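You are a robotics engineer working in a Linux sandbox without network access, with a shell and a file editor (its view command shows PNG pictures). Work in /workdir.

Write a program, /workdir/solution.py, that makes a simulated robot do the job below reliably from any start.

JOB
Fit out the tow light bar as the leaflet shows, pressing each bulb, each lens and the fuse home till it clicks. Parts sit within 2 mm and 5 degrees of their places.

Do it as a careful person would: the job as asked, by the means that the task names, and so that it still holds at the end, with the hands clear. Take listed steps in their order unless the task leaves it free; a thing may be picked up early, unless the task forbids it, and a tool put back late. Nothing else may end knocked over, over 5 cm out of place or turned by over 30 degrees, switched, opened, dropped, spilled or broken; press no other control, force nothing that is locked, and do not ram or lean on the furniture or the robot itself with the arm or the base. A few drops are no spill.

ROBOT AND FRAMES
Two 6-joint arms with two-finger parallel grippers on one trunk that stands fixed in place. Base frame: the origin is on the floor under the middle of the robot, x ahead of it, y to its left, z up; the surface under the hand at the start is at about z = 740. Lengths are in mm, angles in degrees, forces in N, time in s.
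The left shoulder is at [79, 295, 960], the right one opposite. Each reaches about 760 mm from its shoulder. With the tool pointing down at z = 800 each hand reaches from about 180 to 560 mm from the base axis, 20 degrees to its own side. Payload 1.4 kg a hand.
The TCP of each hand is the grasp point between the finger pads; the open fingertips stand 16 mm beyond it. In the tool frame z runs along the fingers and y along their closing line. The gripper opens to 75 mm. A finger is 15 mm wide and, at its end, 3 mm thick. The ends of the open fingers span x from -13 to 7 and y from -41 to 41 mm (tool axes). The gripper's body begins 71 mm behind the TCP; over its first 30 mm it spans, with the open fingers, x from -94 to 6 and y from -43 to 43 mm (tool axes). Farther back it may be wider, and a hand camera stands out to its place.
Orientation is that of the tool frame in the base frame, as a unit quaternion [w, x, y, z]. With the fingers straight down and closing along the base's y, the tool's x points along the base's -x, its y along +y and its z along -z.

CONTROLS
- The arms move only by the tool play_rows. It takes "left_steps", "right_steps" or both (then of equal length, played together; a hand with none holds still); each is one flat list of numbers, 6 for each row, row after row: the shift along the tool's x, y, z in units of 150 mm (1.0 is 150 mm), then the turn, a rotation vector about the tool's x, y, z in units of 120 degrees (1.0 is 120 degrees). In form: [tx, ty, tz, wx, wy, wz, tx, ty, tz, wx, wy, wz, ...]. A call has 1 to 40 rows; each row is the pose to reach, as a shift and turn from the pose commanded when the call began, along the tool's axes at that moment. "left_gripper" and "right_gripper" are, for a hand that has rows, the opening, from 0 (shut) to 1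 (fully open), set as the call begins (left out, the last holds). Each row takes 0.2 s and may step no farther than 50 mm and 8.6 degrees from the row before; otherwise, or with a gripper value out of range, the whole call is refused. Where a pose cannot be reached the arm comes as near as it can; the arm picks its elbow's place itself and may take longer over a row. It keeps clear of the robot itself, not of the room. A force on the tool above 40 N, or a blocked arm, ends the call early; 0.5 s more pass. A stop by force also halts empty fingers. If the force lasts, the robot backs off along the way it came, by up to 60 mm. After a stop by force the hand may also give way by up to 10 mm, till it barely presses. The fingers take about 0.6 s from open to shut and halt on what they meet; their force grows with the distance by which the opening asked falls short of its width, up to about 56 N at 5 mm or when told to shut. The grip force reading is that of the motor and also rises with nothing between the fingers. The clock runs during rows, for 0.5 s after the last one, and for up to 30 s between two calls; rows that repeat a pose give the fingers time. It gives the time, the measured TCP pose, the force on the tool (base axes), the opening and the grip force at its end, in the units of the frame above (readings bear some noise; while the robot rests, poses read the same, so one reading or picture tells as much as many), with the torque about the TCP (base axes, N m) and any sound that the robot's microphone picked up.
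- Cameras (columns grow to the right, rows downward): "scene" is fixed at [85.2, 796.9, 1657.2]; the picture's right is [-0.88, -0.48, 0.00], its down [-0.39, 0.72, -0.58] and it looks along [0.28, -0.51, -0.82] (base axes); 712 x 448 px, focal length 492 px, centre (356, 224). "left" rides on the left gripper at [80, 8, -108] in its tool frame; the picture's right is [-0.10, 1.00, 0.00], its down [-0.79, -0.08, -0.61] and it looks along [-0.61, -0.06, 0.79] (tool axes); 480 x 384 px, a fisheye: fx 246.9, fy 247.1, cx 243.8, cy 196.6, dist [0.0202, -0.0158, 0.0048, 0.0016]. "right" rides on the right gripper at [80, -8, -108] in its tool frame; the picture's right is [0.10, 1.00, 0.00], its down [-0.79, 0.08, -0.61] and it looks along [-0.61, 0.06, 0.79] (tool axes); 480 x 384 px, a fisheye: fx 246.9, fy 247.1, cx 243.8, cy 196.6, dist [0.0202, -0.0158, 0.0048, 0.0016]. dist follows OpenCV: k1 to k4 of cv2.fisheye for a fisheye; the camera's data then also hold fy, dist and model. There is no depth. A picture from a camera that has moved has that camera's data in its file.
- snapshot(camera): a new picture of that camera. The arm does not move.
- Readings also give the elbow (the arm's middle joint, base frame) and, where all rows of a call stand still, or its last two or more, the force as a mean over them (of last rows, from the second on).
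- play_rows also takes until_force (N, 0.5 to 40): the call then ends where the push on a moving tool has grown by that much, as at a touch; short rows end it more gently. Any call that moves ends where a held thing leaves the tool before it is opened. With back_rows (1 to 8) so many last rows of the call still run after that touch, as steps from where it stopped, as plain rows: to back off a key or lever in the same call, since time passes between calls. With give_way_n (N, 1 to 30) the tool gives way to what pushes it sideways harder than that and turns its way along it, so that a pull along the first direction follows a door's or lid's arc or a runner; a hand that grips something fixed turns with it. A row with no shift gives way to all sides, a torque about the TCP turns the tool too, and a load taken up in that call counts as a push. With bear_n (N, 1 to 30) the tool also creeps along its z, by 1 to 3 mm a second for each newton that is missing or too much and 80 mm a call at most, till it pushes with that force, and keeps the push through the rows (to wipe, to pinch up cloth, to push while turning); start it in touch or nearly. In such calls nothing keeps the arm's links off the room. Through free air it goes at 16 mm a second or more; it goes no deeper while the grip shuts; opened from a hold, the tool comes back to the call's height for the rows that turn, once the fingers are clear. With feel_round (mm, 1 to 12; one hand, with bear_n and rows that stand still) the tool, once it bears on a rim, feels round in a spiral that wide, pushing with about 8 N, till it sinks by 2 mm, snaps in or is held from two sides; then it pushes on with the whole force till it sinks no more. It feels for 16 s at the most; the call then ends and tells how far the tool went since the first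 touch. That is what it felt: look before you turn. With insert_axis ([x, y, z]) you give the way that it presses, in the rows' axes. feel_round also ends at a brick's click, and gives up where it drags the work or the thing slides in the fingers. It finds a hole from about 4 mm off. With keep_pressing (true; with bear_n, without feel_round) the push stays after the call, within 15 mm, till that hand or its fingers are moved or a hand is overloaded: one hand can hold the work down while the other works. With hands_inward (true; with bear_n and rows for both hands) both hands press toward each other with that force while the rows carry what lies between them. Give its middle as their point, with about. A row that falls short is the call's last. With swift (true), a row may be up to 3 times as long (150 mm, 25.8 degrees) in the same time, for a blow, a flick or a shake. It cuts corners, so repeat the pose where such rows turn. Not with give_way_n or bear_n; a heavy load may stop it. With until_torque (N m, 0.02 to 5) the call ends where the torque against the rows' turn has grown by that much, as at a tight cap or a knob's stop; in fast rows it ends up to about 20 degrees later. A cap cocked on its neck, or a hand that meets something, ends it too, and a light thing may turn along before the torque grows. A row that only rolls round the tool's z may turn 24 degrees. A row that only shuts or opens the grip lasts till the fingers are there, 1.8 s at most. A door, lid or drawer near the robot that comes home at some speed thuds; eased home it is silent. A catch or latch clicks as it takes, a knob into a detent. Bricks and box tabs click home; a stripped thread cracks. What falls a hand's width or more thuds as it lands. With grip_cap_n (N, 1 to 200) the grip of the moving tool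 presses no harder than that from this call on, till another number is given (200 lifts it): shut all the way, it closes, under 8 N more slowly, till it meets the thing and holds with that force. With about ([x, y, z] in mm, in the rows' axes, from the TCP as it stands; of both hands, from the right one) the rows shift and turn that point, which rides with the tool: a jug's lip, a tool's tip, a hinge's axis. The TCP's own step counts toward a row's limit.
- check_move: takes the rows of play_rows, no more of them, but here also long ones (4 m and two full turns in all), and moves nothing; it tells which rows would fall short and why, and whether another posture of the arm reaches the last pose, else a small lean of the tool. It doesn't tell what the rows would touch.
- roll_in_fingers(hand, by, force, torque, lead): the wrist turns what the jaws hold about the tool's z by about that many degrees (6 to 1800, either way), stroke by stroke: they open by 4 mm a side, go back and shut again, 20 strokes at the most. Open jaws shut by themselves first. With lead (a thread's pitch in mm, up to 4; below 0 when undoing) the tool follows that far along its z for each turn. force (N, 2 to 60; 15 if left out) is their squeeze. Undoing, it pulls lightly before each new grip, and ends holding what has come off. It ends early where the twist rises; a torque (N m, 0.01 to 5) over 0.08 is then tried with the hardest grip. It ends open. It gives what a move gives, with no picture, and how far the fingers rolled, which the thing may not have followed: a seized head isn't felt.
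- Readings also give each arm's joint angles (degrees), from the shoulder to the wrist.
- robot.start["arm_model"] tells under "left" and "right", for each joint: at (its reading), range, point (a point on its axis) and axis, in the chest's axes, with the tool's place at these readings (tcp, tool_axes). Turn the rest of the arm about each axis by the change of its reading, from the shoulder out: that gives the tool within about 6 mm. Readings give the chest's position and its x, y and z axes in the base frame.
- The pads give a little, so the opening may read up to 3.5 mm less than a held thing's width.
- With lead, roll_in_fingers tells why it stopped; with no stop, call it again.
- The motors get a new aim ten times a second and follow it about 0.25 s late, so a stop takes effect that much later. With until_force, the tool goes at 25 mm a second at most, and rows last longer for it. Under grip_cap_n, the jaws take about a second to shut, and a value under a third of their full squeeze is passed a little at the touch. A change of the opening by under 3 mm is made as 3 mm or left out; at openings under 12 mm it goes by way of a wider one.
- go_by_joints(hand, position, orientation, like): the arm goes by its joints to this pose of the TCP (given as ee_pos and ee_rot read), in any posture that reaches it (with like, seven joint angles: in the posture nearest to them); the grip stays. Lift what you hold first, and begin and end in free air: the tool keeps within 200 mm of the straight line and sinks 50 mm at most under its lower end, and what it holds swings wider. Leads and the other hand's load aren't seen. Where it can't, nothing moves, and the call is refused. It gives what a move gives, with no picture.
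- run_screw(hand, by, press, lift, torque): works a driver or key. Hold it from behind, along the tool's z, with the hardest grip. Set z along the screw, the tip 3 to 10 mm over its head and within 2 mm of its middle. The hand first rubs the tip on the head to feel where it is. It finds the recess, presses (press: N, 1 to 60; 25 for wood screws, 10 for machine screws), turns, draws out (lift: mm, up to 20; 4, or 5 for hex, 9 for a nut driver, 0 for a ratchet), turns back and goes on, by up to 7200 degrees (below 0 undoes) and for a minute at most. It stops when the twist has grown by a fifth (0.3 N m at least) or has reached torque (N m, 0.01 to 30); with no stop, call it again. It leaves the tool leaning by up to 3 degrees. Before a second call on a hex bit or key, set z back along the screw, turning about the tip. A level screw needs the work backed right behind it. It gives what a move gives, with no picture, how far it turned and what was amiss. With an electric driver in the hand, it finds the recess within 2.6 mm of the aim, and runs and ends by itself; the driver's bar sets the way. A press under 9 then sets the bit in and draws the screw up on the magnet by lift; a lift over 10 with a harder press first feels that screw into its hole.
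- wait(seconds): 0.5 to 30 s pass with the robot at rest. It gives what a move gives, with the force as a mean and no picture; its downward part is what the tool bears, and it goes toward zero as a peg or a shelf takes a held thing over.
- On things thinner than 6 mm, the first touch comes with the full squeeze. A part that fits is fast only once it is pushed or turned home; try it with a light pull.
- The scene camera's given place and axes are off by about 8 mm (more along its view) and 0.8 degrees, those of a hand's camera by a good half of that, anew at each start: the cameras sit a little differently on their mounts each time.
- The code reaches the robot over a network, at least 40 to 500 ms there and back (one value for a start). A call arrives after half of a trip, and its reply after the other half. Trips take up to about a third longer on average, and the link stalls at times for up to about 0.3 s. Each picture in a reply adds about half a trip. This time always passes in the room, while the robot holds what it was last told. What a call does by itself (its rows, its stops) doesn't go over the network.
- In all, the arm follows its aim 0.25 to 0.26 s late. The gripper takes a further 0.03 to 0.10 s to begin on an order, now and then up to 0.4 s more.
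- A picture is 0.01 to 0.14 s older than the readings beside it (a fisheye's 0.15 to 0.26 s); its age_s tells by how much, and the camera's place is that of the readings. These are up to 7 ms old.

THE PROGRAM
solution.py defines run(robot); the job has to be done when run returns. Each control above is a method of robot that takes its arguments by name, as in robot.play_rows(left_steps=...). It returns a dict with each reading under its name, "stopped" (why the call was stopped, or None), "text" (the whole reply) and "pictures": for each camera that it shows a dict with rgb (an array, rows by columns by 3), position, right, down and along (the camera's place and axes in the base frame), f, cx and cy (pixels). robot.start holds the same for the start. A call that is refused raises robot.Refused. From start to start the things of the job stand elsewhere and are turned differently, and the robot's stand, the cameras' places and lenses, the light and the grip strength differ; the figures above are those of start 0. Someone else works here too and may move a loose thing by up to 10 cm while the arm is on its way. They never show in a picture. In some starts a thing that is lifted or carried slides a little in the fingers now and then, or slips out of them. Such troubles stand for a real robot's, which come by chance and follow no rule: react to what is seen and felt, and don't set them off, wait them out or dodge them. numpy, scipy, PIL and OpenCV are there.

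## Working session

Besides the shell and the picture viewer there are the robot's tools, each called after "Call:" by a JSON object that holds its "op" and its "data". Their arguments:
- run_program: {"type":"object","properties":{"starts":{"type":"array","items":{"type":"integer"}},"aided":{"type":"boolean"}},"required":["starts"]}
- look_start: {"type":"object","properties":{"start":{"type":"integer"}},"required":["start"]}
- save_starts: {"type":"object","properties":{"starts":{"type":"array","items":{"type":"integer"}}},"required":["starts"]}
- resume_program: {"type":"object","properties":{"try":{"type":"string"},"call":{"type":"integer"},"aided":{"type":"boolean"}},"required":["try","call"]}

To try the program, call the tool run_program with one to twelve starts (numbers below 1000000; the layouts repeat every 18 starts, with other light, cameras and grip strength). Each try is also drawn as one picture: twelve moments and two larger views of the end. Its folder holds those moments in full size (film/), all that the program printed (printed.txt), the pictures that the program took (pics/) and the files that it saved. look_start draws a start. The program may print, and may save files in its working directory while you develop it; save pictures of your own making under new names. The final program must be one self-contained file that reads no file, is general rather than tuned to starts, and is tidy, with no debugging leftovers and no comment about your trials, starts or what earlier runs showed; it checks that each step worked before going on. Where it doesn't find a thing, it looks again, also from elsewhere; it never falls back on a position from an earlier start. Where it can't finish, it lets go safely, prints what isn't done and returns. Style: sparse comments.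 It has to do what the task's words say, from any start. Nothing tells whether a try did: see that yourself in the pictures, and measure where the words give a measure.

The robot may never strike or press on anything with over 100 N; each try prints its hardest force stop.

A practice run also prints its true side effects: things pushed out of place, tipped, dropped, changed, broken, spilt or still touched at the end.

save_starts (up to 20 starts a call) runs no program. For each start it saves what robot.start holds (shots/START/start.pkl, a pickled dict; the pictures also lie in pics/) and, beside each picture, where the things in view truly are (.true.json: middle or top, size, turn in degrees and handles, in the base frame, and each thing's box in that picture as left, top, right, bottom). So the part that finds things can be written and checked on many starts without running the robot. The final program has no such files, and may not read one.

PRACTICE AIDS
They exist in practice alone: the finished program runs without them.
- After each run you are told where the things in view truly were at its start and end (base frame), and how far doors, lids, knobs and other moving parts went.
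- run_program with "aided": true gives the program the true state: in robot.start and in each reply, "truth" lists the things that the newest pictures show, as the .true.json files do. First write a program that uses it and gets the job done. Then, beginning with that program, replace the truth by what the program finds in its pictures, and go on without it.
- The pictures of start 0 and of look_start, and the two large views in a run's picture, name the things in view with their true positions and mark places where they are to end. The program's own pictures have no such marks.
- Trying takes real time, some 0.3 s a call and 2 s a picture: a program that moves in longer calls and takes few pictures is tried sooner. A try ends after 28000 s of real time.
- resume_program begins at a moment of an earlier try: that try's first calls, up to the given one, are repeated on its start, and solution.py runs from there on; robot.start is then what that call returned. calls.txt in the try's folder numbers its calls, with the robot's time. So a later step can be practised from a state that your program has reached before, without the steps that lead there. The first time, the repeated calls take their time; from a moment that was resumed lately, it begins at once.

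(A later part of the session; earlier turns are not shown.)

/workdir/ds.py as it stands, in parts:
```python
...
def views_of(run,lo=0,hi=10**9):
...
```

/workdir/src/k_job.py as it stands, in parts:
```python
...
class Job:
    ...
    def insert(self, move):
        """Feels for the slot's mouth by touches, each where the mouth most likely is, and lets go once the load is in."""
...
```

```bash
cd /workdir && cat src/h_arm.py src/d_hand.py src/e_model.py
```

```text
# ------------------------------------------------------------------ motion

class Trouble(Exception):
    """A step did not go as planned."""


def between(a, b, stride=46.0, turn=8.2 * DEG, least=0):
    """Poses on the straight way from a to b, without a."""
    gap = untwist(inv(a) @ b)
    n = int(max(norm(gap[:3]) / stride, norm(gap[3:]) / turn, least)) + 1
    return list(a @ twist(np.outer(np.arange(1, n + 1) / n, gap)))


def allowed(q):
    return np.clip(q, JOINT_LOW, JOINT_HIGH)


class Arm:
    ROW_UNITS = np.repeat([150, 120 * DEG], 3)

    def __init__(self, robot, side):
        self.robot, self.side = robot, side
        self.outward = 1 if side == "left" else -1
        self.model = ArmModel(robot.start, side)
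        self.reading = robot.start
        self.aim = read_pose(robot.start, side)
        self.adrift = False     # after a stop, the aim is only roughly known till the hand is in free air
        self.fix = np.eye(4)
        self.load = None        # the part in the fingers, posed in the tool's frame
        self.clicks = 0

    @property
    def q(self):
        return joints_for(inv(self.model.base) @ read_pose(self.reading, self.side))

    @property
    def aim_q(self):
        return joints_for(inv(self.model.base) @ self.aim)

    @property
    def pose(self):
        return self.fix @ self.model.tool(self.q)

    @property
    def opening(self):
        return self.reading[self.side + "_grip_width"]

    @property
    def push(self):
        return self.reading[self.side + "_ft_force"][2]

    @property
    def foot(self):
        return (self.pose @ self.load.pose @ (0, 0, -self.load.kind.foot, 1))[:3]

    def balls(self, opening):
        balls = hand_balls(opening, self.model.mount())
        if self.load is None:
            return balls
        points = apply(self.load.pose, self.load.kind.hull[::5])
        points = np.broadcast_to(np.c_[points, np.zeros(len(points))], balls.shape[:-2] + (len(points), 4))
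        return np.concatenate([balls, points], axis=-2)

    def aim_at(self, q):
        return self.model.base @ chain(q)[0]

    def joints(self, pose):
        return self.model.joints(inv(self.fix) @ pose)

    def call(self, name, **arguments):
        try:
            reply = getattr(self.robot, name)(**arguments)
        except self.robot.Refused as refusal:
            raise Trouble(f"{self.side} arm: {refusal}")
        self.clicks += bool(re.search("heard.*(snap|click)", reply["text"]))
        return reply

    def play(self, aims, opening=None, **options):
        """Plays poses, given in the robot's own frame, as rows."""
        if opening is not None:
            options[self.side + "_gripper"] = float(np.clip(opening / FULL_OPENING, 0, 1))
        aims = [step for a, b in zip([self.aim] + aims, aims) for step in between(a, b)]
        for first in range(0, len(aims), 20):
            batch = np.array(aims[first:first + 20])
            rows = untwist(inv(self.aim) @ batch) / self.ROW_UNITS
            self.reading = self.call("play_rows", **{self.side + "_steps": rows.ravel().tolist()}, **options)
            self.aim = batch[-1]
            short = re.search(".*out of reach.*", self.reading["text"])
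            if self.reading["stopped"] or short:
                self.aim, self.adrift = read_pose(self.reading, self.side), True
                raise Trouble(f"{self.side} arm: {self.reading['stopped'] or short[0]}")

    def move(self, q, stride, rests=1, **options):
        """Takes the aim straight to where these joints would put it."""
        aim, swing = self.aim_at(allowed(q)), np.abs(allowed(q) - self.aim_q).max()
        self.play(between(self.aim, aim, stride, stride * DEG / 3, 2 * swing / DEG / stride) + [aim] * rests, **options)

    def reach(self, pose, stride, carry=np.inf, **options):
        """Moves straight by what the tool lacks of the pose, so that its lag is made up for, as far as carry."""
        lag = norm((self.aim - read_pose(self.reading, self.side))[:3, 3])
        self.move(self.joints(pose) + (self.aim_q - self.q) * min(1, carry / (lag + 1e-6)), stride, **options)

    def glide(self, pose, stride=12.0, carry=8.0, **options):
        self.reach(pose, stride, carry, **options)
        if norm(self.pose[:3, 3] - pose[:3, 3]) > 14:
            self.relax()
            raise Trouble(f"{self.side} arm: held back")

    def rise(self, height):
        """Straight up, at first only so far that nothing is torn if the hand is caught."""
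        start = self.pose
        self.glide(shift(z=22) @ start, 6.0, 0.0)
        self.glide(shift(z=height) @ start)

    def relax(self):
        self.move(self.q, 12.0)

    def settle(self, pose, within, tries=4):
        for _ in range(tries):
            gap = untwist(inv(self.pose) @ pose)
            if norm((pose - self.pose)[:3, 3] * (1, 1, 0.5)) < within and norm(gap[3:]) < 0.8 * DEG:
                break
            self.glide(self.pose @ twist(0.8 * gap))

    def give(self, q, point):
        """How far the soft joints give for each newton of an upward push at a point."""
        return self.model.jacobian(q, point)[2] / JOINT_STIFFNESS

    def press(self, pose, point, force, stride=6.0):
        """Aims past a pose by as much as it takes to push straight down at a point with this force."""
        q = self.joints(pose)
        self.move(q - force * self.give(q, point), stride, rests=2)

    def follow(self, waypoints, **options):
        """Goes through joint readings, evenly in the joints."""
        if self.adrift:
            self.aim, self.adrift = read_pose(self.reading, self.side), False
        self.fix = np.eye(4)
        aims, q = [], self.aim_q
        for goal in allowed(waypoints):
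            fine = self.aim_at(np.linspace(q, goal, 200))
            steps = untwist(inv(fine[:-1]) @ fine[1:])
            lengths = np.maximum(norm(steps[:, :3], axis=1) / 35, norm(steps[:, 3:], axis=1) / (7 * DEG))
            rows = np.r_[0, np.cumsum(lengths.clip(np.abs(goal - q).max() / 199 / (8 * DEG)))]
            aims += list(fine[np.searchsorted(rows, np.linspace(0, rows[-1], int(rows[-1]) + 2)[1:] - 1e-9)])
            q = goal
        self.play(aims + aims[-1:] * 2, **options)

    def grip(self, opening, rows=4, **options):
        self.play([self.aim] * rows, opening, **options)

    def snapshot(self):
        return self.call("snapshot", camera=self.side)["pictures"][self.side]

    def look(self):
        view = View(self.snapshot(), self.pose @ self.model.mount())
        view.arm, view.q = self, self.q
        cover_hand(view, self.pose, self.opening)
        return view


# ---------------------------------------------------------------- the hand

FULL_OPENING = 75.0
FINGER_FRONT = 6.0
# Sections of a finger in tool axes: z, x of the back edge, inner and outer face beyond the half opening.
FINGER = np.array([[12.5, -5, 0, 2.7], [1.5, -14, -0.2, 4.6], [-13.5, -29, 0.8, 7.2], [-31.5, -48, 2.6, 14.6],
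                   [-47.5, -75, 3.7, 21.4], [-55, -94, 4.2, 24], [-72, -94, 4.5, 24]])
FINGERTIP = FINGER[0, 0]


def finger_outline(opening):
    rows = []
    for side in (1, -1):
        line = [(back, side * (opening / 2 + inner), z) for z, back, inner, _ in FINGER[3::-1]]
        line.append((FINGER_FRONT, side * opening / 2, FINGERTIP))
        line += [(FINGER_FRONT, side * (opening / 2 + outer), z) for z, _, _, outer in FINGER[:5]]
        line = line[::-side]
        rows += [straight(a, b, 5, (1, 0, 0)) for a, b in zip(line, line[1:])]
    return np.vstack(rows)


def cover_hand(view, tool, opening):
    for side in (1, -1):
        sections = [corners((back, FINGER_FRONT), side * (opening / 2 + np.array([inner, outer])), (z,))
                    for z, back, inner, outer in FINGER]
        for a, b in zip(sections, sections[1:]):
            view.cover(np.vstack([a, b]), tool, 2)
    view.cover(corners((-94, 8), np.linspace(-43, 43, 5), (-64, -110)), tool, 3)


def finger_points():
    """Points on the shut fingers, and the side that each opens to."""
    rows = []
    for z in (12.5, 7, 1.5, -6, -13.5, -22, -31.5, -37, -42, -47.5, -55, -72):
        back, inner, outer = (np.interp(-z, -FINGER[:, 0], FINGER[:, k]) for k in (1, 2, 3))
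        for x, side in itertools.product(np.linspace(back, FINGER_FRONT, 3 + int(-back / 18)), (1, -1)):
            rows += [(x, side * y, z, side) for y in (inner, outer)]
    return np.array(rows)


FINGER_POINTS = finger_points()


def hand_balls(opening, mount):
    """Balls (x, y, z, radius) that stand for the fingers, the body and the camera."""
    camera = mount[:3, 3] - 11 * mount[:3, 2]
    body = [(x, y, -82, 15) for x in (-80, -56, -32, -8) for y in (-29, 0, 29)]
    body += [(-44, 0, -115, 32), (-44, 0, -145, 32), (-80, 0, -105, 22), (-44, 0, -185, 65), (*camera, 17)]
    body += [(*(camera + share * ((-14, 0, -135) - camera)), 10) for share in (0.25, 0.5, 0.75)]
    spread = np.outer(np.r_[FINGER_POINTS[:, 3], np.zeros(len(body))], (0, 0.5, 0, 0))
    return np.vstack([FINGER_POINTS * (1, 1, 1, 0), body]) + np.multiply.outer(opening, spread)


# ------------------------------------------------------------- calibration

def read_pose(reading, side):
    w, x, y, z = reading[side + "_ee_rot"]
    return frame(Rotation.from_quat([x, y, z, w]).as_matrix(), reading[side + "_ee_pos"])


def gravity_torques(pose, points, axes):
    centres = [(points[..., 1, :] + points[..., 2, :]) / 2, (points[..., 2, :] + points[..., 3, :]) / 2,
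               points[..., 4, :], pose[..., :3, 3] - 110 * pose[..., :3, 2] - 40 * pose[..., :3, 0]]
    torques = 0
    for centre, mass, joints in zip(centres, (1.2, 1.0, 0.4, 0.8), (2, 3, 4, 6)):
        moment = np.cross(centre[..., None, :] - points, -0.00981 * mass * UP)
        torques = torques + dot(axes, moment) * (np.arange(6) < joints)
    return torques


class ArmModel:
    """Where tool and camera truly are for given joint readings, learnt from sightings of the bar."""

    # Twist of the base, joint offsets, sag per N m, twist of the camera's mount about the TCP.
    SIGMA = np.r_[200, 400, 10, 0.015, 0.015, 0.15, 0, [0.04] * 5, 0, 0.002, 0.002, 0.005, 0.005, 0,
                  0.4, 0.4, 0.5, 0.008, 0.008, 0.008]
    PLAY = 0.12 * DEG

    def __init__(self, start, side):
        joints = np.array(start["arm_model"][side]["point"]) + start["chest position"]
        self.base = shift(joints[0, 0], joints[0, 1], joints[1, 2])
        picture = start["pictures"][side]
        axes = Rotation.from_matrix(np.c_[picture["right"], picture["down"], picture["along"]]).as_matrix()
        self.given_mount = inv(read_pose(start, side)) @ frame(axes, picture["position"])
        self.mount_known = False
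        self.guess = shift(-550, 0, -TABLE_Z) @ self.base
        self.values = np.zeros(len(self.SIGMA))
        self.sightings = []

    def placed(self, values=None):
        return self.guess @ twist((self.values if values is None else values)[..., :6])

    def mount(self, values=None):
        return twist((self.values if values is None else values)[..., 18:]) @ self.given_mount

    def errors(self, q, values=None):
        values = self.values if values is None else values
        return values[..., 6:12] + values[..., 12:18] * gravity_torques(*chain(q))

    def tool(self, q, values=None):
        return self.placed(values) @ chain(q + self.errors(q, values))[0]

    def joints(self, pose):
        """The joint readings at which the tool truly has this pose."""
        true = joints_for(inv(self.placed()) @ pose)
        return true - self.errors(true - self.errors(true))

    def jacobian(self, q, point):
        base = self.placed()
        local = jacobian(q + self.errors(q), (inv(base) @ np.r_[point, 1])[:3])
        return np.kron(np.eye(2), base[:3, :3]) @ local

    def robot_base(self):
        """The frame in which the robot reads its poses, as far as the tool's true place tells."""
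        q = np.array([sighting[0] for sighting in self.sightings] or [TUCKED])
        return shift(*np.mean(self.tool(q) - self.base @ chain(q)[0], axis=0)[:3, 3])

    def learn_mount(self, picture, opening):
        view, outline = View(picture, self.given_mount), finger_outline(opening)
        sigma = [4, 4, 4, 0.008, 0.008, 0.008]
        fits = [Fit([view], shift(*guess), lambda _, pose: seen_from(view.eye(pose), outline), sigma,
                    (8, 5, 3, 2, 1.5, 1.5), 5) for guess in corners((-4, 4), (-4, 4), (-4, 4))]
        best = max(fits, key=lambda fit: fit.hits)
        if best.share > 0.45:
            self.given_mount, self.mount_known = inv(best.pose) @ self.given_mount, True

    def learn(self, q, camera, information):
        play = self.jacobian(q, np.zeros(3)) * self.PLAY
        noise = 4 * inv(information + 1e-6 * np.eye(6)) + play @ play.T + np.diag([0.1] * 3 + [1e-6] * 3)
        self.sightings.append((q, inv(camera), np.linalg.cholesky(inv(noise)).T))
        qs, seen, whiten = (np.array(column) for column in zip(*self.sightings))
        probes = np.vstack([0 * self.SIGMA, np.diag(self.SIGMA * 1e-4)])
        for _ in range(4):
            values = (self.values + probes)[:, None]
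            gap = untwist(self.tool(qs, values) @ self.mount(values) @ seen)
            misfit = np.einsum("nij,knj->kni", whiten, gap)
            misfit /= np.sqrt(1 + np.sum(misfit[0] ** 2, axis=1, keepdims=True) / 40)
            slope = (misfit[1:] - misfit[0]).reshape(len(self.SIGMA), -1) * 1e4
            drift = self.values / np.maximum(self.SIGMA, 1e-9)
            step = np.linalg.solve(slope @ slope.T + np.eye(len(slope)), -slope @ misfit[0].ravel() - drift)
            self.values = self.values + step * self.SIGMA
```

```bash
cd /workdir && cat src/a_geo.py src/b_view.py src/c_bar.py
```

```text
"""Fits out the tow light bar: reflector cups, bulbs, lenses, fuse.

Lengths are in mm. Things are placed in the bar's frame: origin on the table
under the middle socket, x away from the robot, y to the left, z up.
"""
import copy
import itertools
import re
from dataclasses import dataclass, replace

import cv2
import numpy as np
from numpy.linalg import inv, norm
from scipy.spatial.transform import Rotation

DEG = np.pi / 180
UP = np.array([0.0, 0.0, 1.0])
TABLE_Z = 740.0


# ---------------------------------------------------------------- geometry

def unit(v):
    return v / (norm(v, axis=-1, keepdims=True) + 1e-12)


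def dot(a, b):
    return np.sum(a * b, axis=-1)


def wrap(angle):
    return (angle + np.pi) % (2 * np.pi) - np.pi


def rot(vector):
    vector = np.asarray(vector, float)
    return Rotation.from_rotvec(vector.reshape(-1, 3)).as_matrix().reshape(vector.shape + (3,))


def frame(R=np.eye(3), p=(0, 0, 0)):
    R, p = np.asarray(R, float), np.asarray(p, float)
    T = np.zeros(np.broadcast_shapes(R.shape[:-2], p.shape[:-1]) + (4, 4))
    T[..., :3, :3], T[..., :3, 3], T[..., 3, 3] = R, p, 1
    return T


def shift(x=0.0, y=0.0, z=0.0):
    return frame(p=(x, y, z))


def spin(angle):
    return frame(rot(np.multiply.outer(angle, UP)))


def twist(x):
    return frame(rot(x[..., 3:]), x[..., :3])


def untwist(T):
    turn = Rotation.from_matrix(T[..., :3, :3].reshape(-1, 3, 3)).as_rotvec()
    return np.concatenate([T[..., :3, 3], turn.reshape(T.shape[:-2] + (3,))], axis=-1)


def apply(T, points):
    return points @ np.swapaxes(T[..., :3, :3], -1, -2) + T[..., None, :3, 3]


def tool_axes(heading, tilt):
    """Fingers leaning from straight down toward the heading, closing level."""
    heading, tilt = np.broadcast_arrays(heading, tilt)
    ahead = np.stack([np.cos(heading), np.sin(heading), 0 * heading], -1)
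    z = ahead * np.sin(tilt)[..., None] - UP * np.cos(tilt)[..., None]
    y = np.cross(UP, ahead)
    return np.stack([np.cross(y, z), y, z], -1)


def circle(radius, n, z=0.0):
    a = np.linspace(0, 2 * np.pi, n, endpoint=False)
    return np.c_[radius * np.cos(a), radius * np.sin(a), np.full(n, z)]


def corners(xs, ys, zs):
    return np.array(list(itertools.product(xs, ys, zs)), float)


# -------------------------------------------------------------- kinematics

SHOULDER, UPPER_ARM, FOREARM, WRIST, TOOL_X, TOOL_Z = 20.0, 264.0, 252.25, 74.0, 44.0, 166.3
JOINT_LOW = np.array([-140, -25, -158, -99, -84, -115]) * DEG
JOINT_HIGH = np.array([140, 170, -8, 71, 84, 115]) * DEG
JOINT_STIFFNESS = np.array([80, 80, 80, 10, 10, 10]) * 1000.0


def chain(q):
    """Tool pose, joint points and joint axes, from the shoulder's upright axis."""
    swivel, side, roll = q[..., 0], q[..., 4, None], q[..., 5, None]
    out = np.stack([np.cos(swivel), np.sin(swivel), 0 * swivel], -1)
    left = np.cross(UP, out)
    slope = np.cumsum(q[..., 1:4], axis=-1)[..., None]
    links = np.cos(slope) * out[..., None, :] + np.sin(slope) * UP
    shoulder = SHOULDER * out
    elbow = shoulder + UPPER_ARM * links[..., 0, :]
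    wrist = elbow + FOREARM * links[..., 1, :]
    hub = wrist + WRIST * links[..., 2, :]
    hinge = np.cross(links[..., 2, :], left)
    z = np.cos(side) * links[..., 2, :] + np.sin(side) * left
    x = -np.cos(roll) * hinge - np.sin(roll) * np.cross(z, hinge)
    pose = frame(np.stack([x, np.cross(z, x), z], -1), hub + TOOL_X * x + TOOL_Z * z)
    points = np.stack([0 * out, shoulder, elbow, wrist, hub, hub], -2)
    axes = np.stack([0 * out + UP, -left, -left, -left, np.cross(links[..., 2, :], left), z], -2)
    return pose, points, axes


def joints_for(T):
    """Joint angles for tool poses; a pose out of reach gets a straight elbow."""
    x, z = T[..., :3, 0], T[..., :3, 2]
    hub = T[..., :3, 3] - TOOL_X * x - TOOL_Z * z
    swivel = np.arctan2(hub[..., 1], hub[..., 0])
    out = np.stack([np.cos(swivel), np.sin(swivel), 0 * swivel], -1)
    left = np.cross(UP, out)
    last = np.arctan2(z[..., 2], dot(z, out))
    last = wrap(last + np.pi / 2) - np.pi / 2
    hinge = -np.sin(last)[..., None] * out + np.cos(last)[..., None] * UP
    reach = dot(hub, out) - WRIST * np.cos(last) - SHOULDER
    rise = hub[..., 2] - WRIST * np.sin(last)
    cosine = (reach ** 2 + rise ** 2 - UPPER_ARM ** 2 - FOREARM ** 2) / (2 * UPPER_ARM * FOREARM)
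    bend = np.arccos(np.clip(cosine, -1, 1))
    first = np.arctan2(rise, reach) + np.arctan2(FOREARM * np.sin(bend), UPPER_ARM + FOREARM * np.cos(bend))
    side = np.arcsin(np.clip(dot(z, left), -1, 1))
    roll = np.arctan2(-dot(x, np.cross(z, hinge)), -dot(x, hinge))
    return np.stack([swivel, first, -bend, last - first + bend, side, roll], -1)


def joint_room(q):
    return np.minimum(q - JOINT_LOW, JOINT_HIGH - q).min(axis=-1)


def jacobian(q, point):
    _, points, axes = chain(q)
    return np.vstack([np.cross(axes, point - points).T, axes.T])


TUCKED = joints_for(frame(tool_axes(0.0, 10 * DEG), (300, 0, 10)))


def tucked(swivel):
    return np.r_[swivel, TUCKED[1:]]


# ------------------------------------------------------------------ vision

GREY = np.array([0.4, 0.45, 0.15])
COOL = np.array([0.0, 0.3, 0.7])


class View:
    """A fisheye picture and the pose that it was taken from."""

    def __init__(self, picture, pose):
        self.rgb = cv2.GaussianBlur(picture["rgb"].astype(np.float32), (0, 0), 0.6)
        self.focal = np.array([picture["f"], picture["fy"]])
        self.centre = np.array([picture["cx"], picture["cy"]])
        self.dist = np.r_[np.asarray(picture["dist"])[::-1], 1.0]
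        self.pose = pose
        rows, columns = np.indices(self.rgb.shape[:2])
        self.free = (np.hypot(columns - self.centre[0], rows - self.centre[1]) < 262).astype(np.uint8)

    def pixels(self, points, pose=np.eye(4)):
        """Where points, given in the frame of a pose, show in the picture."""
        T = inv(self.pose) @ pose
        local = points @ T[:3, :3].T + T[:3, 3]
        off = norm(local[..., :2], axis=-1) + 1e-9
        angle = np.arctan2(off, local[..., 2])
        scale = angle * np.polyval(self.dist, angle ** 2) / off
        return local[..., :2] * scale[..., None] * self.focal + self.centre

    def rays(self, pixels):
        flat = (pixels - self.centre) / self.focal
        bent = norm(flat, axis=-1, keepdims=True) + 1e-9
        angle = bent
        for _ in range(4):
            angle = bent / np.polyval(self.dist, angle ** 2)
        return np.concatenate([flat / bent * np.sin(angle), np.cos(angle)], -1) @ self.pose[:3, :3].T

    def on_level(self, pixels, z):
        rays, eye = self.rays(pixels), self.pose[:3, 3]
        return eye + rays * (z - eye[2]) / np.minimum(rays[..., 2:], -1e-3)

    def eye(self, pose):
        return (inv(pose) @ self.pose[:, 3])[:3]

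    def colours(self, pixels):
        return sample(self.rgb, pixels, cv2.INTER_CUBIC)

    def is_free(self, pixels):
        return sample(self.free, pixels, cv2.INTER_NEAREST) > 0

    def cover(self, points, pose, margin):
        """Marks the convex outline of something in the foreground as hiding what is behind."""
        hull = cv2.convexHull(self.pixels(points, pose).round().astype(np.int32))
        cv2.fillConvexPoly(self.free, hull, 0)
        cv2.polylines(self.free, [hull], True, 0, 2 * margin + 1)


def sample(image, pixels, method):
    grid = pixels.reshape(-1, pixels.shape[-2] if pixels.ndim > 2 else 1, 2).astype(np.float32)
    if not grid.size:
        return np.zeros(pixels.shape[:-1] + image.shape[2:])
    return cv2.remap(image, grid, None, method).reshape(pixels.shape[:-1] + image.shape[2:])


# An edge sample is a row: its point, the direction across it, and the mix of
# red, green and blue that rises in that direction.

def creases(points, tangents, mix, radius=0.0, face=(0, 0, 0)):
    extra = np.r_[mix, radius, face]
    return np.c_[points, tangents, np.tile(extra, (len(points), 1))]


def straight(a, b, n, mix, **more):
    a, b = np.array(a, float), np.array(b, float)
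    points = a + (b - a) * (np.arange(n)[:, None] + 0.5) / n
    return creases(points, np.tile(unit(b - a), (n, 1)), mix, **more)


def round_crease(centre, radius, n, mix, sense=1, bead=0.0):
    ring = circle(1.0, n)
    return creases(centre + radius * ring, sense * np.cross(UP, ring), mix, bead)


def seen_from(eye, table):
    """Edge samples of creases and round beads."""
    points, face = table[:, :3], table[:, 10:13]
    across = unit(np.cross(points - eye, table[:, 3:6]))
    facing = dot(unit(eye - points), face) >= 0.1 * norm(face, axis=1)
    return np.c_[points + across * table[:, 9:10], across, table[:, 6:9]][facing]


def silhouette(eye, points, mix, spacing=2.0):
    """Edge samples round the outline of a convex body."""
    ahead = unit(points.mean(axis=0) - eye)
    across = np.linalg.svd(ahead[None])[2][1:]
    flat = (points - eye) @ across.T / ((points - eye) @ ahead)[:, None]
    hull = points[cv2.convexHull(1000 * flat.astype(np.float32), returnPoints=False).ravel()]
    steps = np.roll(hull, -1, axis=0) - hull
    lengths = norm(np.cross(steps, ahead), axis=1)
    ends = np.cumsum(lengths)
    at = np.arange(spacing / 2, ends[-1], spacing)
    side = np.searchsorted(ends, at)
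    found = hull[side] + steps[side] * (1 - (ends[side] - at) / lengths[side])[:, None]
    out = unit(np.cross(found - eye, steps[side]))
    out *= np.sign(dot(out, found - points.mean(axis=0)))[:, None]
    return np.c_[found, out, np.tile(mix, (len(found), 1))]


def find_edges(view, pose, edges, reach, least):
    """Offsets in pixels to the real edges, their slopes by the pose, and which were found."""
    points, across = edges[:, :3], edges[:, 3:6]
    size = norm(points - view.eye(pose), axis=1, keepdims=True) / view.focal[0]
    steps = np.arange(-reach - 1, reach + 1.01, 0.5)
    lines = view.pixels(points[:, None] + (across * size)[:, None] * steps[:, None], pose)
    profile = dot(view.colours(lines), edges[:, None, 6:9])
    rise, steps = profile[:, 2:] - profile[:, :-2], steps[1:-1]
    best = np.argmax((rise * (1 - 0.3 * np.abs(steps) / reach))[:, 1:-1], axis=1) + 1
    each = np.arange(len(edges))
    before, peak, after = rise[each, best - 1], rise[each, best], rise[each, best + 1]
    offset = steps[best] + 0.25 * (after - before) / np.maximum(2 * peak - before - after, 1e-3)
    found = (peak > least) & (peak >= np.maximum(before, after)) & view.is_free(lines[each, best + 1])
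    return np.where(found, offset, 0), np.c_[across, np.cross(points, across)] / size, found


class Fit:
    """Moves a pose till its outline lies on the edges in the views; sigma is its freedom along the outer axes."""

    def __init__(self, views, pose, outline, sigma, reaches, least=8.0):
        start, axes = pose, np.kron(np.eye(2), pose[:3, :3])
        prior = axes.T @ np.diag(1 / np.square(sigma)) @ axes
        for reach in reaches:
            parts = [find_edges(view, pose, outline(view, pose), reach, least) for view in views]
            offset, slope, found = (np.concatenate(part) for part in zip(*parts))
            offset, slope = offset[found], slope[found]
            drift, step = untwist(inv(start) @ pose), np.zeros(6)
            for scale in np.geomspace(reach / 2, 0.25 + reach / 12, 5):
                weight = 1 / (1 + ((offset - slope @ step) / scale) ** 2) / (0.5 + reach / 4) ** 2
                self.information = slope.T @ (slope * weight[:, None])
                step = np.linalg.solve(self.information + prior, slope.T @ (weight * offset) - prior @ drift)
            pose = pose @ twist(step)
        self.pose = pose
        self.hits = int(np.sum(np.abs(offset - slope @ step) < 0.7))
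        self.share = self.hits / max(len(found), 1)
        self.spread = np.sqrt(np.diag(axes @ inv(self.information + prior) @ axes.T))


def match(view, pose, edges, sigmas, random):
    """The likeliest pose near a given one by edges of any colour, and how strong they are there.

    The first sigma is the usual error along the outer axes; the others are believed if the picture is clear.
    """
    edges = edges[view.is_free(view.pixels(edges[:, :3], pose))]
    pixel = edges[:, 3:6] * norm(edges[:, :3] - view.eye(pose), axis=1, keepdims=True) / view.focal[0]
    origin, results = shift(*pose[:3, 3]), [(-np.inf, pose, 0.0)]
    for sigma in sigmas if len(edges) > 10 else ():
        mean, spread = np.zeros(6), np.diag(np.square(sigma))
        for span in (1.2, 0.8, 0.6, 0.6, 0.6):
            trials = random.multivariate_normal(mean, spread, 800)
            poses = origin @ twist(trials) @ inv(origin) @ pose
            outer, inner = (view.colours(view.pixels(apply(poses, edges[:, :3] + way * pixel))) for way in (span, -span))
            contrast = norm(outer - inner, axis=-1) / span
            strength = np.mean(contrast / (contrast + 30), axis=-1)
            score = 100 * strength - 3 * np.log1p(np.sum((trials / sigmas[0]) ** 2, axis=1) / 4)
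            best = np.argsort(-score)[:30]
            mean, spread = trials[best].mean(axis=0), 2 * np.cov(trials[best].T)
        results.append((score[best[0]], origin @ twist(mean) @ inv(origin) @ pose, strength[best[0]]))
    return max(results, key=lambda result: result[0])[1:]


# ----------------------------------------------------------------- the bar

PITCH, BAR_TOP, SOCKET_TOP, RING_Z = 85.0, 38.9, 53.8, 41.9
BAR_X, BAR_Y = (-48.3, 37.3), (-279.4, 229.8)
HOLDER = np.array([0.0, -244.8, 53.7])
SOCKETS = np.array([[0, (i - 2) * PITCH, 0] for i in range(5)], float)


def bar_creases():
    rows = []
    front = dict(face=(-1, 0, 0))
    for i, socket in enumerate(SOCKETS):
        rows += [round_crease(socket + RING_Z * UP, 28.16, 24, GREY, sense, 2.77) for sense in (1, -1)]
        rows.append(round_crease(socket + SOCKET_TOP * UP, 6.98, 12, GREY))
        left = 204.8 - 98.81 * i
        stripe = [(-48.2, left, 32.1), (-48.2, left - 64.3, 32.1), (-48.2, left - 64.3, 17.4), (-48.2, left, 17.4)]
        rows += [straight(stripe[k], stripe[(k + 1) % 4], 6 - 2 * (k % 2), -COOL, **front) for k in range(4)]
    (near, far), (right, left), z = BAR_X, BAR_Y, BAR_TOP - 3
    rows += [straight((far - 3, right + 8, z), (far - 3, left - 8, z), 50, -COOL, radius=3),
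             straight((far - 8, left - 3, z), (near + 8, left - 3, z), 10, -COOL, radius=3, face=(0, -1, 0)),
             straight((near + 8, right + 3, z), (far - 8, right + 3, z), 10, -COOL, radius=3, face=(0, 1, 0))]
    block = HOLDER[:2] + np.array([(-7.5, 17.45), (-7.5, -17.45), (7.5, -17.45), (7.5, 17.45)])
    for a, b in zip(block, np.roll(block, -1, axis=0)):
        out, n = np.cross(np.r_[unit(b - a), 0], UP), int(norm(b - a) / 3.4)
        rows += [straight(np.r_[a, BAR_TOP], np.r_[b, BAR_TOP], n, GREY, face=out),
                 straight(np.r_[a, HOLDER[2]], np.r_[b, HOLDER[2]], n, GREY, face=-out)]
    return np.vstack(rows)


BAR_CREASES = bar_creases()


def fit_bar(view, pose, sigma, reaches, solids=()):
    eye = view.eye(pose)
    edges = seen_from(eye, BAR_CREASES)
    keep = view.is_free(view.pixels(edges[:, :3], pose)) & (norm(edges[:, :3] - eye, axis=1) < 520)
    for solid in solids:
        keep &= ~solid.hides(eye, edges[:, :3], 1.0)
    return Fit([view], pose, lambda *_: edges[keep], sigma, reaches)


def is_covered(view, socket):
    """Whether the white floor round a socket is hidden by the dark mirror of a cup."""
    floor = socket + np.vstack([circle(radius, 36, BAR_TOP) for radius in (14, 17, 20)])
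    floor = floor[~Solid(shift(*socket), *rod(11, 0, SOCKET_TOP + 1)).hides(view.pose[:3, 3], floor, 2)]
    inside, around = (view.colours(pixels[view.is_free(pixels)])[:, 2]
                      for pixels in map(view.pixels, (floor, socket + circle(35, 48, BAR_TOP))))
    return min(len(inside), len(around)) > 15 and np.mean(inside < 0.3 * np.percentile(around, 75)) > 0.1


def ring_pairs(view):
    """Pairs of neighbouring black rings, best first, from a plan view at their height."""
    cell, xs, ys = 2.0, np.arange(-260, 260, 2.0), np.arange(-700, 700, 2.0)
    grid = np.stack(np.broadcast_arrays(xs[:, None], ys, RING_Z), -1)
    plan = (view.colours(view.pixels(grid)) @ COOL).astype(np.float32)
    radius = cell * np.hypot(*(np.indices((37, 37)) - 18))
    ring = -np.exp(-((radius - 28) / 4) ** 2) - 0.7 * (radius < 9)
    match = cv2.matchTemplate(plan, ring.astype(np.float32), cv2.TM_CCOEFF)
    peaks = np.argwhere(match == cv2.dilate(match, np.ones((21, 21))))
    peaks = peaks[np.argsort(-match[tuple(peaks.T)])[:25]]
    centres, scores = grid[tuple(peaks.T + 18)], match[tuple(peaks.T)]
    pairs = [(min(scores[i], scores[k]), i, k) for i, k in itertools.permutations(range(len(peaks)), 2)
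             if 68 < centres[k, 1] - centres[i, 1] < 104 and abs(centres[k, 0] - centres[i, 0]) < 30]
    return [(centres[i], centres[k]) for _, i, k in sorted(pairs, reverse=True)]


def search_bar(view):
    """Fits of the bar, a socket apart from each other, when the view's pose is only roughly known."""
    eye, guesses = view.pose[:3, 3], [np.eye(4)]
    for a, b in ring_pairs(view)[:3]:
        a, b = (eye + (p - eye) * PITCH / norm(b - a) for p in (a, b))
        turn = spin(np.arctan2(a[0] - b[0], b[1] - a[1]))
        guesses += [shift(*a) @ turn @ shift(*-(socket + RING_Z * UP)) for socket in SOCKETS[:4]]
    sigma = [10, 10, 10, 0.05, 0.05, 0.05]
    best = max((fit_bar(view, guess, sigma, (8, 5, 3, 2)) for guess in guesses), key=lambda fit: fit.hits)
    return [fit_bar(view, best.pose @ shift(y=n * PITCH), sigma, (6, 4, 3, 2, 1.5, 1.5)) for n in range(-3, 4)]
```

```bash
cd /workdir && for f in ds.py sm.py t17.py t19.py devtail.py dev.py x6.py an35.py; do echo "=== $f"; cat $f; done; ls runs | tail -30
```

```text
=== ds.py
"""dataset of views with truth from runs with states.pkl"""
from tr import *
from world import *
def views_of(run,lo=0,hi=10**9):
    S,L=load(f'runs/{run}/calls.pkl');ST=load(f'runs/{run}/states.pkl');B=barframe(ST);last=S
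    for k,(n,kw,r) in enumerate(L,1):
        if n=='play_rows' and 'refused' not in r: last=r
        if n!='snapshot' or k not in ST or not lo<=k<=hi or not ST[k]['loose']: continue
        side=kw['camera'];s=ST[k][side]
        if s['load']: continue
        v=View(r['pictures'][side],s['pose']@s['mount']);cover_hand(v,s['pose'],last[side+'_grip_width'])
        sc=Scene(ST[k]['base']);sc.rack,sc.leaflet=ST[k]['rack'],ST[k]['leaflet']
        yield k,v,sc,truths(r,B)
=== sm.py
"""summary of a batch: presses, touches, troubles"""
import sys,glob,re
for r in sorted(glob.glob(f'runs/{sys.argv[1]}_*'),key=lambda r:int(r.split('start')[1])):
    out=[];tr=[];cur=None
    for l in open(r+'/log.txt'):
        w=l.split()
        if len(w)<2: continue
        if w[1]=='MOVE':
            m=re.search(r'\] (left|right) \S+ (.*) (\S+)$',l)
            cur=[w[2][0]+('>' if '[' in m.group(2) else ''),0,''];out.append(cur)
        if w[1]=='touch': cur[1]+=1
        if w[1]=='press':
            v=re.findall(r'-?\d+\.?\d*',l);cur[2]=f':{float(v[7]):.0f}'+('' if 'True' in l else '!')
        if w[1]=='TROUBLE': tr.append(w[0]+' '+re.sub(r'stopped in row \d+ \(\w+ hand\): |(left|right) arm: ','',' '.join(w[2:]))[:48]);cur and out.append(['T',0,''])
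    print(r[9:],' '.join(a+'.'*b+c for a,b,c in out))
    if tr: print('     ','; '.join(tr[:int(sys.argv[2]) if sys.argv[2:] else 8]))
=== t17.py
"""offline planner over all known layouts; args: layouts"""
from world import *
import t16
def scenes():
    out={}
    for r in t16.M:
        arms,sc=t16.setup(r)
        for a in arms:
            a.outward=1 if a.side=='left' else -1
        out[int(r.split('start')[1])]=lambda r=r:t16.setup(r)
    for r in sorted(glob.glob('runs/01[89]_*')+glob.glob('runs/02*_*')):
        n=int(r.split('start')[1])%18
        if n not in out or r[5:8]=='018': out[n]=lambda r=r:rebuild(r[5:])
    return out
def play(arms,sc,verbose=True):
    pl=Planner(arms,sc,np.random.default_rng(0));out=[];steps=leaflet_steps();worst=0
    for n in range(45):
        steps=[s for s in steps if s]
        if not steps: break
        m=pl.next_move(steps)
        if not np.isfinite(m.cost):
            kind=steps[0][0].kind;out.append(f'STUCK {kind.name} {[p.place.round() for p in sc.loose if p.kind is kind]}');steps=steps[1:];continue
        out.append(f"{m.part.kind.name[0]}{m.arm.side[0].upper()}{'' if m.slot else '>'}{m.cost:.0f}"+(f'@{m.part.place[:2].round()}' if m.cost>24 else ''))
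        m.part.pose=m.goal
        if m.slot:
            steps[0].remove(m.slot);sc.loose.remove(m.part);sc.fitted.append(m.part)
            if m.part.kind is not CUP:
                m.part.pose=m.slot.pose;a,T=pl.pressing(m.part,m.arm);q=a.model.joints(T);g=20*a.give(q,T[:3,3]+12*T[:3,2])
                out[-1]+=f"p{a.side[0] if a is not m.arm else ''}{np.arccos(-T[2,2])/DEG:.0f}/{norm(g[3:])/DEG:.0f}"
    return out
if __name__=='__main__':
    SC=scenes()
    for n in sorted(SC):
        if sys.argv[1:] and str(n) not in sys.argv[1:]: continue
        t=time.time();out=play(*SC[n]());print(n,round(time.time()-t),'s',' '.join(out),flush=True)
=== t19.py
from t17 import *
SC=scenes()
for n in sorted(SC):
    arms,sc=SC[n]();pl=Planner(arms,sc,np.random.default_rng(0));fence=[];out=[]
    for slots in leaflet_steps():
        fence+=[s for slot in slots for s in Part(slot.kind,slot.pose).solids()]
        g,_,o,r=pl.rough[slots[0].kind]
        for part in pl.candidates(slots):
            now,later=((pl.strains(part,g,o,m)+r).min() for m in((),fence))
            if later>9: out.append(f'{part.kind.name[:3]}({part.place[0]:.0f},{part.place[1]:.0f}) {now:.0f}/{later:.0f}')
    print(n,' '.join(out),flush=True)
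=== devtail.py


import pickle, traceback
np.set_printoptions(linewidth=200, suppress=True, precision=1)
class Logged:
    def __init__(s, robot):
        s.robot, s.start, s.Refused, s.log = robot, robot.start, robot.Refused, []
    def __getattr__(s, name):
        def call(**kw):
            if JOBS:
                job = JOBS[0]
                STATES[len(s.log)] = dict(loose=[(p.kind.name, p.pose.copy()) for p in job.scene.loose], base=job.scene.robot_base, rack=job.scene.rack, leaflet=job.scene.leaflet,
                    **{a.side: dict(pose=a.pose, aim=a.aim.copy(), q=a.q, fix=a.fix.copy(), mount=a.model.mount(), base=a.model.base, values=a.model.values.copy(), guess=a.model.guess.copy(), load=a.load and (a.load.kind.name, a.load.pose.copy())) for a in job.arms})
            try:
                r = getattr(s.robot, name)(**kw)
            except s.Refused as e:
                s.log.append((name, kw, {'refused': str(e)}))
                raise
            s.log.append((name, kw, r))
            return r
        return call
def fmt(w):
    if isinstance(w, (float, np.floating)): return f'{w:.2f}'
    if isinstance(w, (np.ndarray, list)): return '[' + ' '.join(f'{x:.1f}' for x in np.ravel(w)) + ']'
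    return str(w)
LINES = []
def note(*words):
    LINES.append(f'{len(ROBOT.log)} ' + ' '.join(map(fmt, words)))
JOBS, STATES = [], {}
_init = Job.__init__
def init(self, robot):
    _init(self, robot); JOBS.append(self)
Job.__init__ = init
_run = run
NOTES = {}
def run(robot):
    global ROBOT
    robot = ROBOT = Logged(robot)
    try:
        _run(robot)
    except Exception:
        print(traceback.format_exc()[-1500:])
    finally:
        pickle.dump((robot.start, robot.log), open('calls.pkl', 'wb'))
        open('log.txt', 'w').write('\n'.join(LINES) + '\n')
        pickle.dump(NOTES, open('notes.pkl', 'wb'))
        pickle.dump(STATES, open('states.pkl', 'wb'))
=== dev.py
import glob,pickle,time,sys
from tools import *
for f in sorted(glob.glob('/workdir/src/[a-y]_*.py')): exec(compile(open(f).read(),f,'exec'))
np.set_printoptions(linewidth=220,suppress=True,precision=2)
def load(p): return pickle.load(open(p,'rb'))
def canvas(v,s=2): 
    return cv2.resize(v.rgb[...,::-1].clip(0,255).astype(np.uint8),None,fx=s,fy=s,interpolation=cv2.INTER_CUBIC)
def dots(im,u,c,s=2,r=1):
    for p in u:
        if np.all(np.abs(p)<2000): cv2.circle(im,(int((p[0]+.5)*s*16-8),int((p[1]+.5)*s*16-8)),int(r*16),c,-1,cv2.LINE_AA,4)
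def ortho(v,o,eu,ev,us,vs,res=.25,step=10,T=np.eye(4)):
    U,Vv=np.meshgrid(np.arange(us[0],us[1],res),np.arange(vs[0],vs[1],res))
    P=np.array(o,float)+U[...,None]*np.array(eu)+Vv[...,None]*np.array(ev)
    im=(255*(v.colours(v.pixels(P,T)).clip(0,255)/255)**.7).astype(np.uint8)[...,::-1].copy();ov=im.copy()
    for u in range(-500,500,step):
        x=int(round((u-us[0])/res));y=int(round((u-vs[0])/res))
        if 0<=x<im.shape[1]: cv2.line(ov,(x,0),(x,im.shape[0]),(0,255,255),1);cv2.putText(im,str(u),(x+2,12),0,.35,(255,255,0))
        if 0<=y<im.shape[0]: cv2.line(ov,(0,y),(im.shape[1],y),(0,255,255),1);cv2.putText(im,str(u),(2,y-2),0,.35,(255,255,0))
    return cv2.addWeighted(im,.8,ov,.2,0)
def survey(run):
    N=load(f'runs/{run}/notes.pkl');V=[]
    for side,q,pic,tool,mount in N['views']:
        v=View(pic,tool@mount);cover_hand(v,tool,75);v.side=side;v.picture=pic;V.append(v)
    return N,V
def mosaic(V,z=0,res=1.,xs=(-520,420),ys=(-700,700)):
    X,Y=np.meshgrid(np.arange(xs[1],xs[0],-res),np.arange(ys[1],ys[0],-res),indexing='ij');P=np.stack([X,Y,0*X+z],-1)
    best=np.zeros(X.shape);im=np.zeros(X.shape+(3,))
    for v in V:
        u=v.pixels(P);d=v.pose[:3,3]-P;w=v.is_free(u)*d[...,2]**2/norm(d,axis=-1)**3
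        m=w>best;im[m]=v.colours(u)[m];best=np.maximum(best,w)
    im=im.clip(0,255).astype(np.uint8)[...,::-1].copy()
    for x in range(-500,500,100):
        r=int((xs[1]-x)/res);cv2.line(im,(0,r),(12,r),(0,255,255));cv2.putText(im,str(x),(14,r+4),0,.4,(0,255,255))
    for y in range(-700,700,100):
        c=int((ys[1]-y)/res);cv2.line(im,(c,0),(c,12),(0,255,255));cv2.putText(im,str(y),(c-12,24),0,.4,(0,255,255))
    return im
def true_parts(run,N):
    S=load(f'runs/{run}/calls.pkl')[0];out=[]
    for t in S['truth']:
        k={'reflector':'cup','push-in':'bulb','amber':'amber lens','red':'red lens','white':'white lens','green':'fuse'}.get(t['name'].split()[0])
        if k: out.append((k,apply(N['base'],np.array([t['centre']]))[0],t['yaw'],t['tilt']))
    return out
RUNS=sorted([p.split('/')[-2] for p in glob.glob('/workdir/runs/01[4-6]_*/notes.pkl')],key=lambda r:int(r.split('start')[1]))
def model(d):
    m=ArmModel.__new__(ArmModel);m.__dict__.update(d);return m
def robot_base(N):
    ms=[model(d) for d in N['models'].values()]
    return shift(*np.mean([(m.tool(q)-m.base@chain(q)[0])[:3,3] for m in ms for q,_,_ in m.sightings],axis=0))
COL={'cup':(255,255,0),'bulb':(255,0,255),'white lens':(255,0,0),'red lens':(0,255,0),'amber lens':(0,0,255),'fuse':(0,255,255)}
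=== x6.py
def run(robot):
    job = Job(robot)
    job.begin()
    rnd = np.random.default_rng(int(abs(robot.start['left_ee_pos'][0])*10))
    out = NOTES['drops'] = []
    def drop(move):
        job.take(move)
        arm = move.arm
        kind = arm.load.kind
        for _ in range(200):
            spots = job.planner.spots(kind)
            spot = spots[rnd.integers(len(spots))] if _ % 20 == 0 else spot
            tool = frame(tool_axes(rnd.uniform(-1.2, 1.2), rnd.uniform(-20, 75) * DEG), spot[:3, 3] + (0, 0, rnd.uniform(80, 110)))
            if np.isfinite(strain(arm, (shift(z=-20) @ tool)[None], 75., job.scene.obstacles()))[0]: break
        job.go(arm, arm.model.joints(tool))
        P = arm.pose @ arm.load.pose
        arm.grip(FULL_OPENING, 10)
        arm.load = None
        job.go(arm, arm.model.joints(frame(tool_axes(np.arctan2(tool[1,2],tool[0,2]) if tool[2,2]>-.99 and tool[0,2]>0 else 0., 15 * DEG), spot[:3, 3] + (0, 0, 130))))
        job.look(arm)
        out.append((kind.name, P, len(robot.log)))
        job.scene.loose.append(Part(kind, spot, 1.0)); done.append(job.scene.loose[-1])
    done = []
    for kind in (CUP, WHITE, RED, CUP, AMBER, CUP, RED, CUP, AMBER):
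        parts = [p for p in job.scene.loose if p.kind is kind and p not in done and not any(norm(p.place[:2]-o[1][:2,3])<90 for o in out)]
        best = None
        for part in parts[:3]:
            grips, widths, openings, rough = job.planner.rough[kind]
            lean = np.arctan2(-grips[:, 2, 0], -grips[:, 2, 2])
            c = job.planner.strains(part, grips, openings) + rough + 6 * lean
            a, n = np.unravel_index(c.argmin(), c.shape)
            if best is None or c[a, n] < best.cost: best = Move(c[a, n], job.arms[a], part, grips[n], widths[n], openings[n])
        if best and np.isfinite(best.cost):
            best.cost += 10
            job.attempt(drop, best)
    NOTES['search'] = len(robot.log)
    views = []
    for arm in job.arms:
        job.survey(arm, job.own_side(arm), views, 9)
    for arm in job.arms: job.park(arm)
=== an35.py
"""inverted cup test"""
from ds import *
def cue(view,pose):
    rings=[view.pixels(circle(r,32,17)+np.r_[pose[:2,3],0]) for r in (7,13,15.5,18,26)]
    if not all(view.is_free(u).mean()>.7 for u in rings): return None
    hole,a,b,c,out=[np.log(view.colours(u).clip(0)+12) for u in rings]
    face=np.concatenate([a,b,c])@COOL;free=np.concatenate([view.is_free(u) for u in rings[1:4]]);face=face[free]
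    lo,mid,hi=np.percentile(face,[10,50,90])
    return hi-lo,lo-np.median(out@COOL),lo-np.median(hole@COOL)
R={0:[],180:[]}
for run in ['020_start4','020_start10','020_start23','020_start9','019_start3','019_start7','019_start17','018_start1','018_start12','018_start2']:
    for k,v,sc,T in views_of(run,0,270):
        v=sc.bare(v)
        for name,c,tilt,yaw in T:
            if name=='cup' and c[2]<12 and tilt in(0,180) and sharpness(v.pose[:3,3],c)>.15:
                fit=fit_part(CUP,[v],CUP.resting(*c[:2]),(5,3,2,2),4.)
                x=cue(v,fit.pose)
                if x and fit.share>.4: R[tilt].append((*x,sharpness(v.pose[:3,3],c),fit.share))
np.set_printoptions(precision=2)
for t,a in R.items(): print(t,len(a));print(np.percentile(a,[0,2,10,50,90,98,100],axis=0).T)
print(np.array(R[180]))
015_start10
015_start2
015_start4
015_start5
015_start6
015_start7
015_start8
015_start9
016_start3
017_start11
017_start12
017_start13
017_start3
018_start0
018_start1
018_start11
018_start12
018_start13
018_start14
018_start15
018_start16
018_start2
018_start3
019_start17
019_start3
019_start7
020_start10
020_start23
020_start4
020_start9
```

```bash
cd /workdir && cat world.py tr.py && cat > /tmp/a.py <<'E'
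import sys; sys.path.insert(0,'/workdir')
from ds import *
for run in ['020_start4','020_start10','020_start23','020_start9','019_start7']:
    seen={}
    for k,v,sc,T in views_of(run):
        for name,c,tilt,yaw in T:
            if ('lens' in name or name=='cup') and tilt>5 and c[2]<60: seen[(name,round(c[0]/20),round(c[1]/20),round(tilt))]=(k,c)
    print(run,[(n[0],n[3],v[1].round()) for n,v in seen.items()])
E
python /tmp/a.py
```

```text
"""Rebuilds arms and scene from a run's states.pkl"""
from dev import *
K={k.name:k for k in KINDS}
def rebuild(run,call=None):
    S,L=load(f'runs/{run}/calls.pkl');ST=load(f'runs/{run}/states.pkl')
    if call is None: call=min(k for k in ST if ST[k]['loose'])
    st=ST[call];arms=[]
    class R: start=S
    for side in('left','right'):
        a=Arm(R,side);a.model.values=st[side]['values'];a.model.guess=st[side]['guess']
        a.model.given_mount=inv(twist(a.model.values[18:]))@st[side]['mount'];arms.append(a)
    sc=Scene(st['base']);sc.rack,sc.leaflet=st['rack'],st['leaflet'];sc.loose=[Part(K[n],P.copy(),3) for n,P in st['loose']]
    return arms,sc
"""python tr.py RUN a b: per-call trace with the truth of the held/nearest part"""
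from dev import *
np.set_printoptions(precision=1)
NAME={'reflector':'cup','push-in':'bulb','amber':'amber lens','red':'red lens','white':'white lens','green':'fuse'}
CZ={'cup':-5.5,'bulb':-7.7,'fuse':-6.3}
def barframe(ST):
    b=ST[max(ST)]['base'];p=-b[:3,3];return shift(-(510 if p[0]<535 else 560),-(round((p[1]-35)/50)*50+35),-741)
def truths(r,B): return [(NAME[t['name'].split()[0]],apply(B,np.array([t['centre']]))[0],t['tilt'],t['yaw']) for t in r.get('truth',[]) if t['name'].split()[0] in NAME]
def f(v): return '['+' '.join(f'{x:.1f}' for x in v)+']'
if __name__=='__main__':
  run=sys.argv[1];S,L=load(f'runs/{run}/calls.pkl');ST=load(f'runs/{run}/states.pkl');B=barframe(ST)
  notes={}
  for l in open(f'runs/{run}/log.txt'):
    if l.strip(): notes.setdefault(int(l.split()[0]),[]).append(l.split(None,1)[1].strip())
  for a,b in zip(sys.argv[2::2],sys.argv[3::2]):
   for k in range(int(a)-1,int(b)):
    n,kw,r=L[k];extra=' | '.join(x[:60] for x in notes.get(k+1,[]) if x.split()[0] not in('step','touch'))
    if n!='play_rows': print(k+1,n,extra);continue
    side='left' if 'left_steps' in kw else 'right';s=ST.get(k+1,ST[k])[side];ld=s['load'] or ST[k][side]['load'];T=truths(r,B)
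    c=(s['pose']@ld[1]@[0,0,CZ.get(ld[0],12.5),1])[:3] if ld else s['pose'][:3,3]
    T=[t for t in T if not ld or t[0]==ld[0]];t=min(T,key=lambda t:norm(t[1]-c)) if T else None
    o=np.array([0,0,0]) if abs(c[0])>25 else np.array([0,-245 if c[1]<-215 else round(c[1]/85)*85,0])
    tilt=f(untwist(s['pose']@ld[1])[3:5]/DEG) if ld and (s['pose']@ld[1])[2,2]>.7 else ''
    print(k+1,side[0],f(c-o),tilt,'true',*((t[0][:3] if not ld else '',f(t[1]-o).replace('.0',''),t[2]) if t else ()),'F',f(r[side+'_ft_force']),'w',r[side+'_grip_width'],'SNAP'*('heard' in r['text']),(r['stopped'] or '')[15:50],extra[:40] if not extra.startswith('press') else '')
    if k+1==int(b): print()
020_start4 [('white lens', 105, array([-175.,   33.,   22.])), ('cup', 180, array([ 29., 387.,   8.])), ('amber lens', 180, array([-167.,  295.,   27.])), ('white lens', 104, array([-175.,   33.,   22.])), ('cup', 180, array([-220.,   91.,    8.])), ('amber lens', 105, array([-104.,  259.,   22.])), ('amber lens', 163, array([-177.,  290.,   28.]))]
020_start10 [('white lens', 109, array([-332., -300.,   22.])), ('red lens', 105, array([-173., -181.,   22.])), ('white lens', 108, array([-332., -300.,   22.])), ('white lens', 104, array([-334., -300.,   22.])), ('cup', 180, array([-172.,  166.,    8.])), ('cup', 180, array([-256.,  131.,    8.])), ('amber lens', 105, array([-166., -397.,   22.])), ('amber lens', 105, array([-251., -319.,   22.]))]
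020_start23 [('amber lens', 105, array([-317.,  -60.,   22.])), ('cup', 180, array([-198.,  163.,    8.])), ('amber lens', 105, array([-145.,  257.,   22.]))]
020_start9 [('white lens', 105, array([-273., -358.,   22.])), ('cup', 166, array([-252., -123.,   12.])), ('amber lens', 105, array([-213.,  -38.,   22.])), ('cup', 90, array([ -65., -395.,   21.]))]
019_start7 [('red lens', 105, array([-114., -350.,   22.]))]
```

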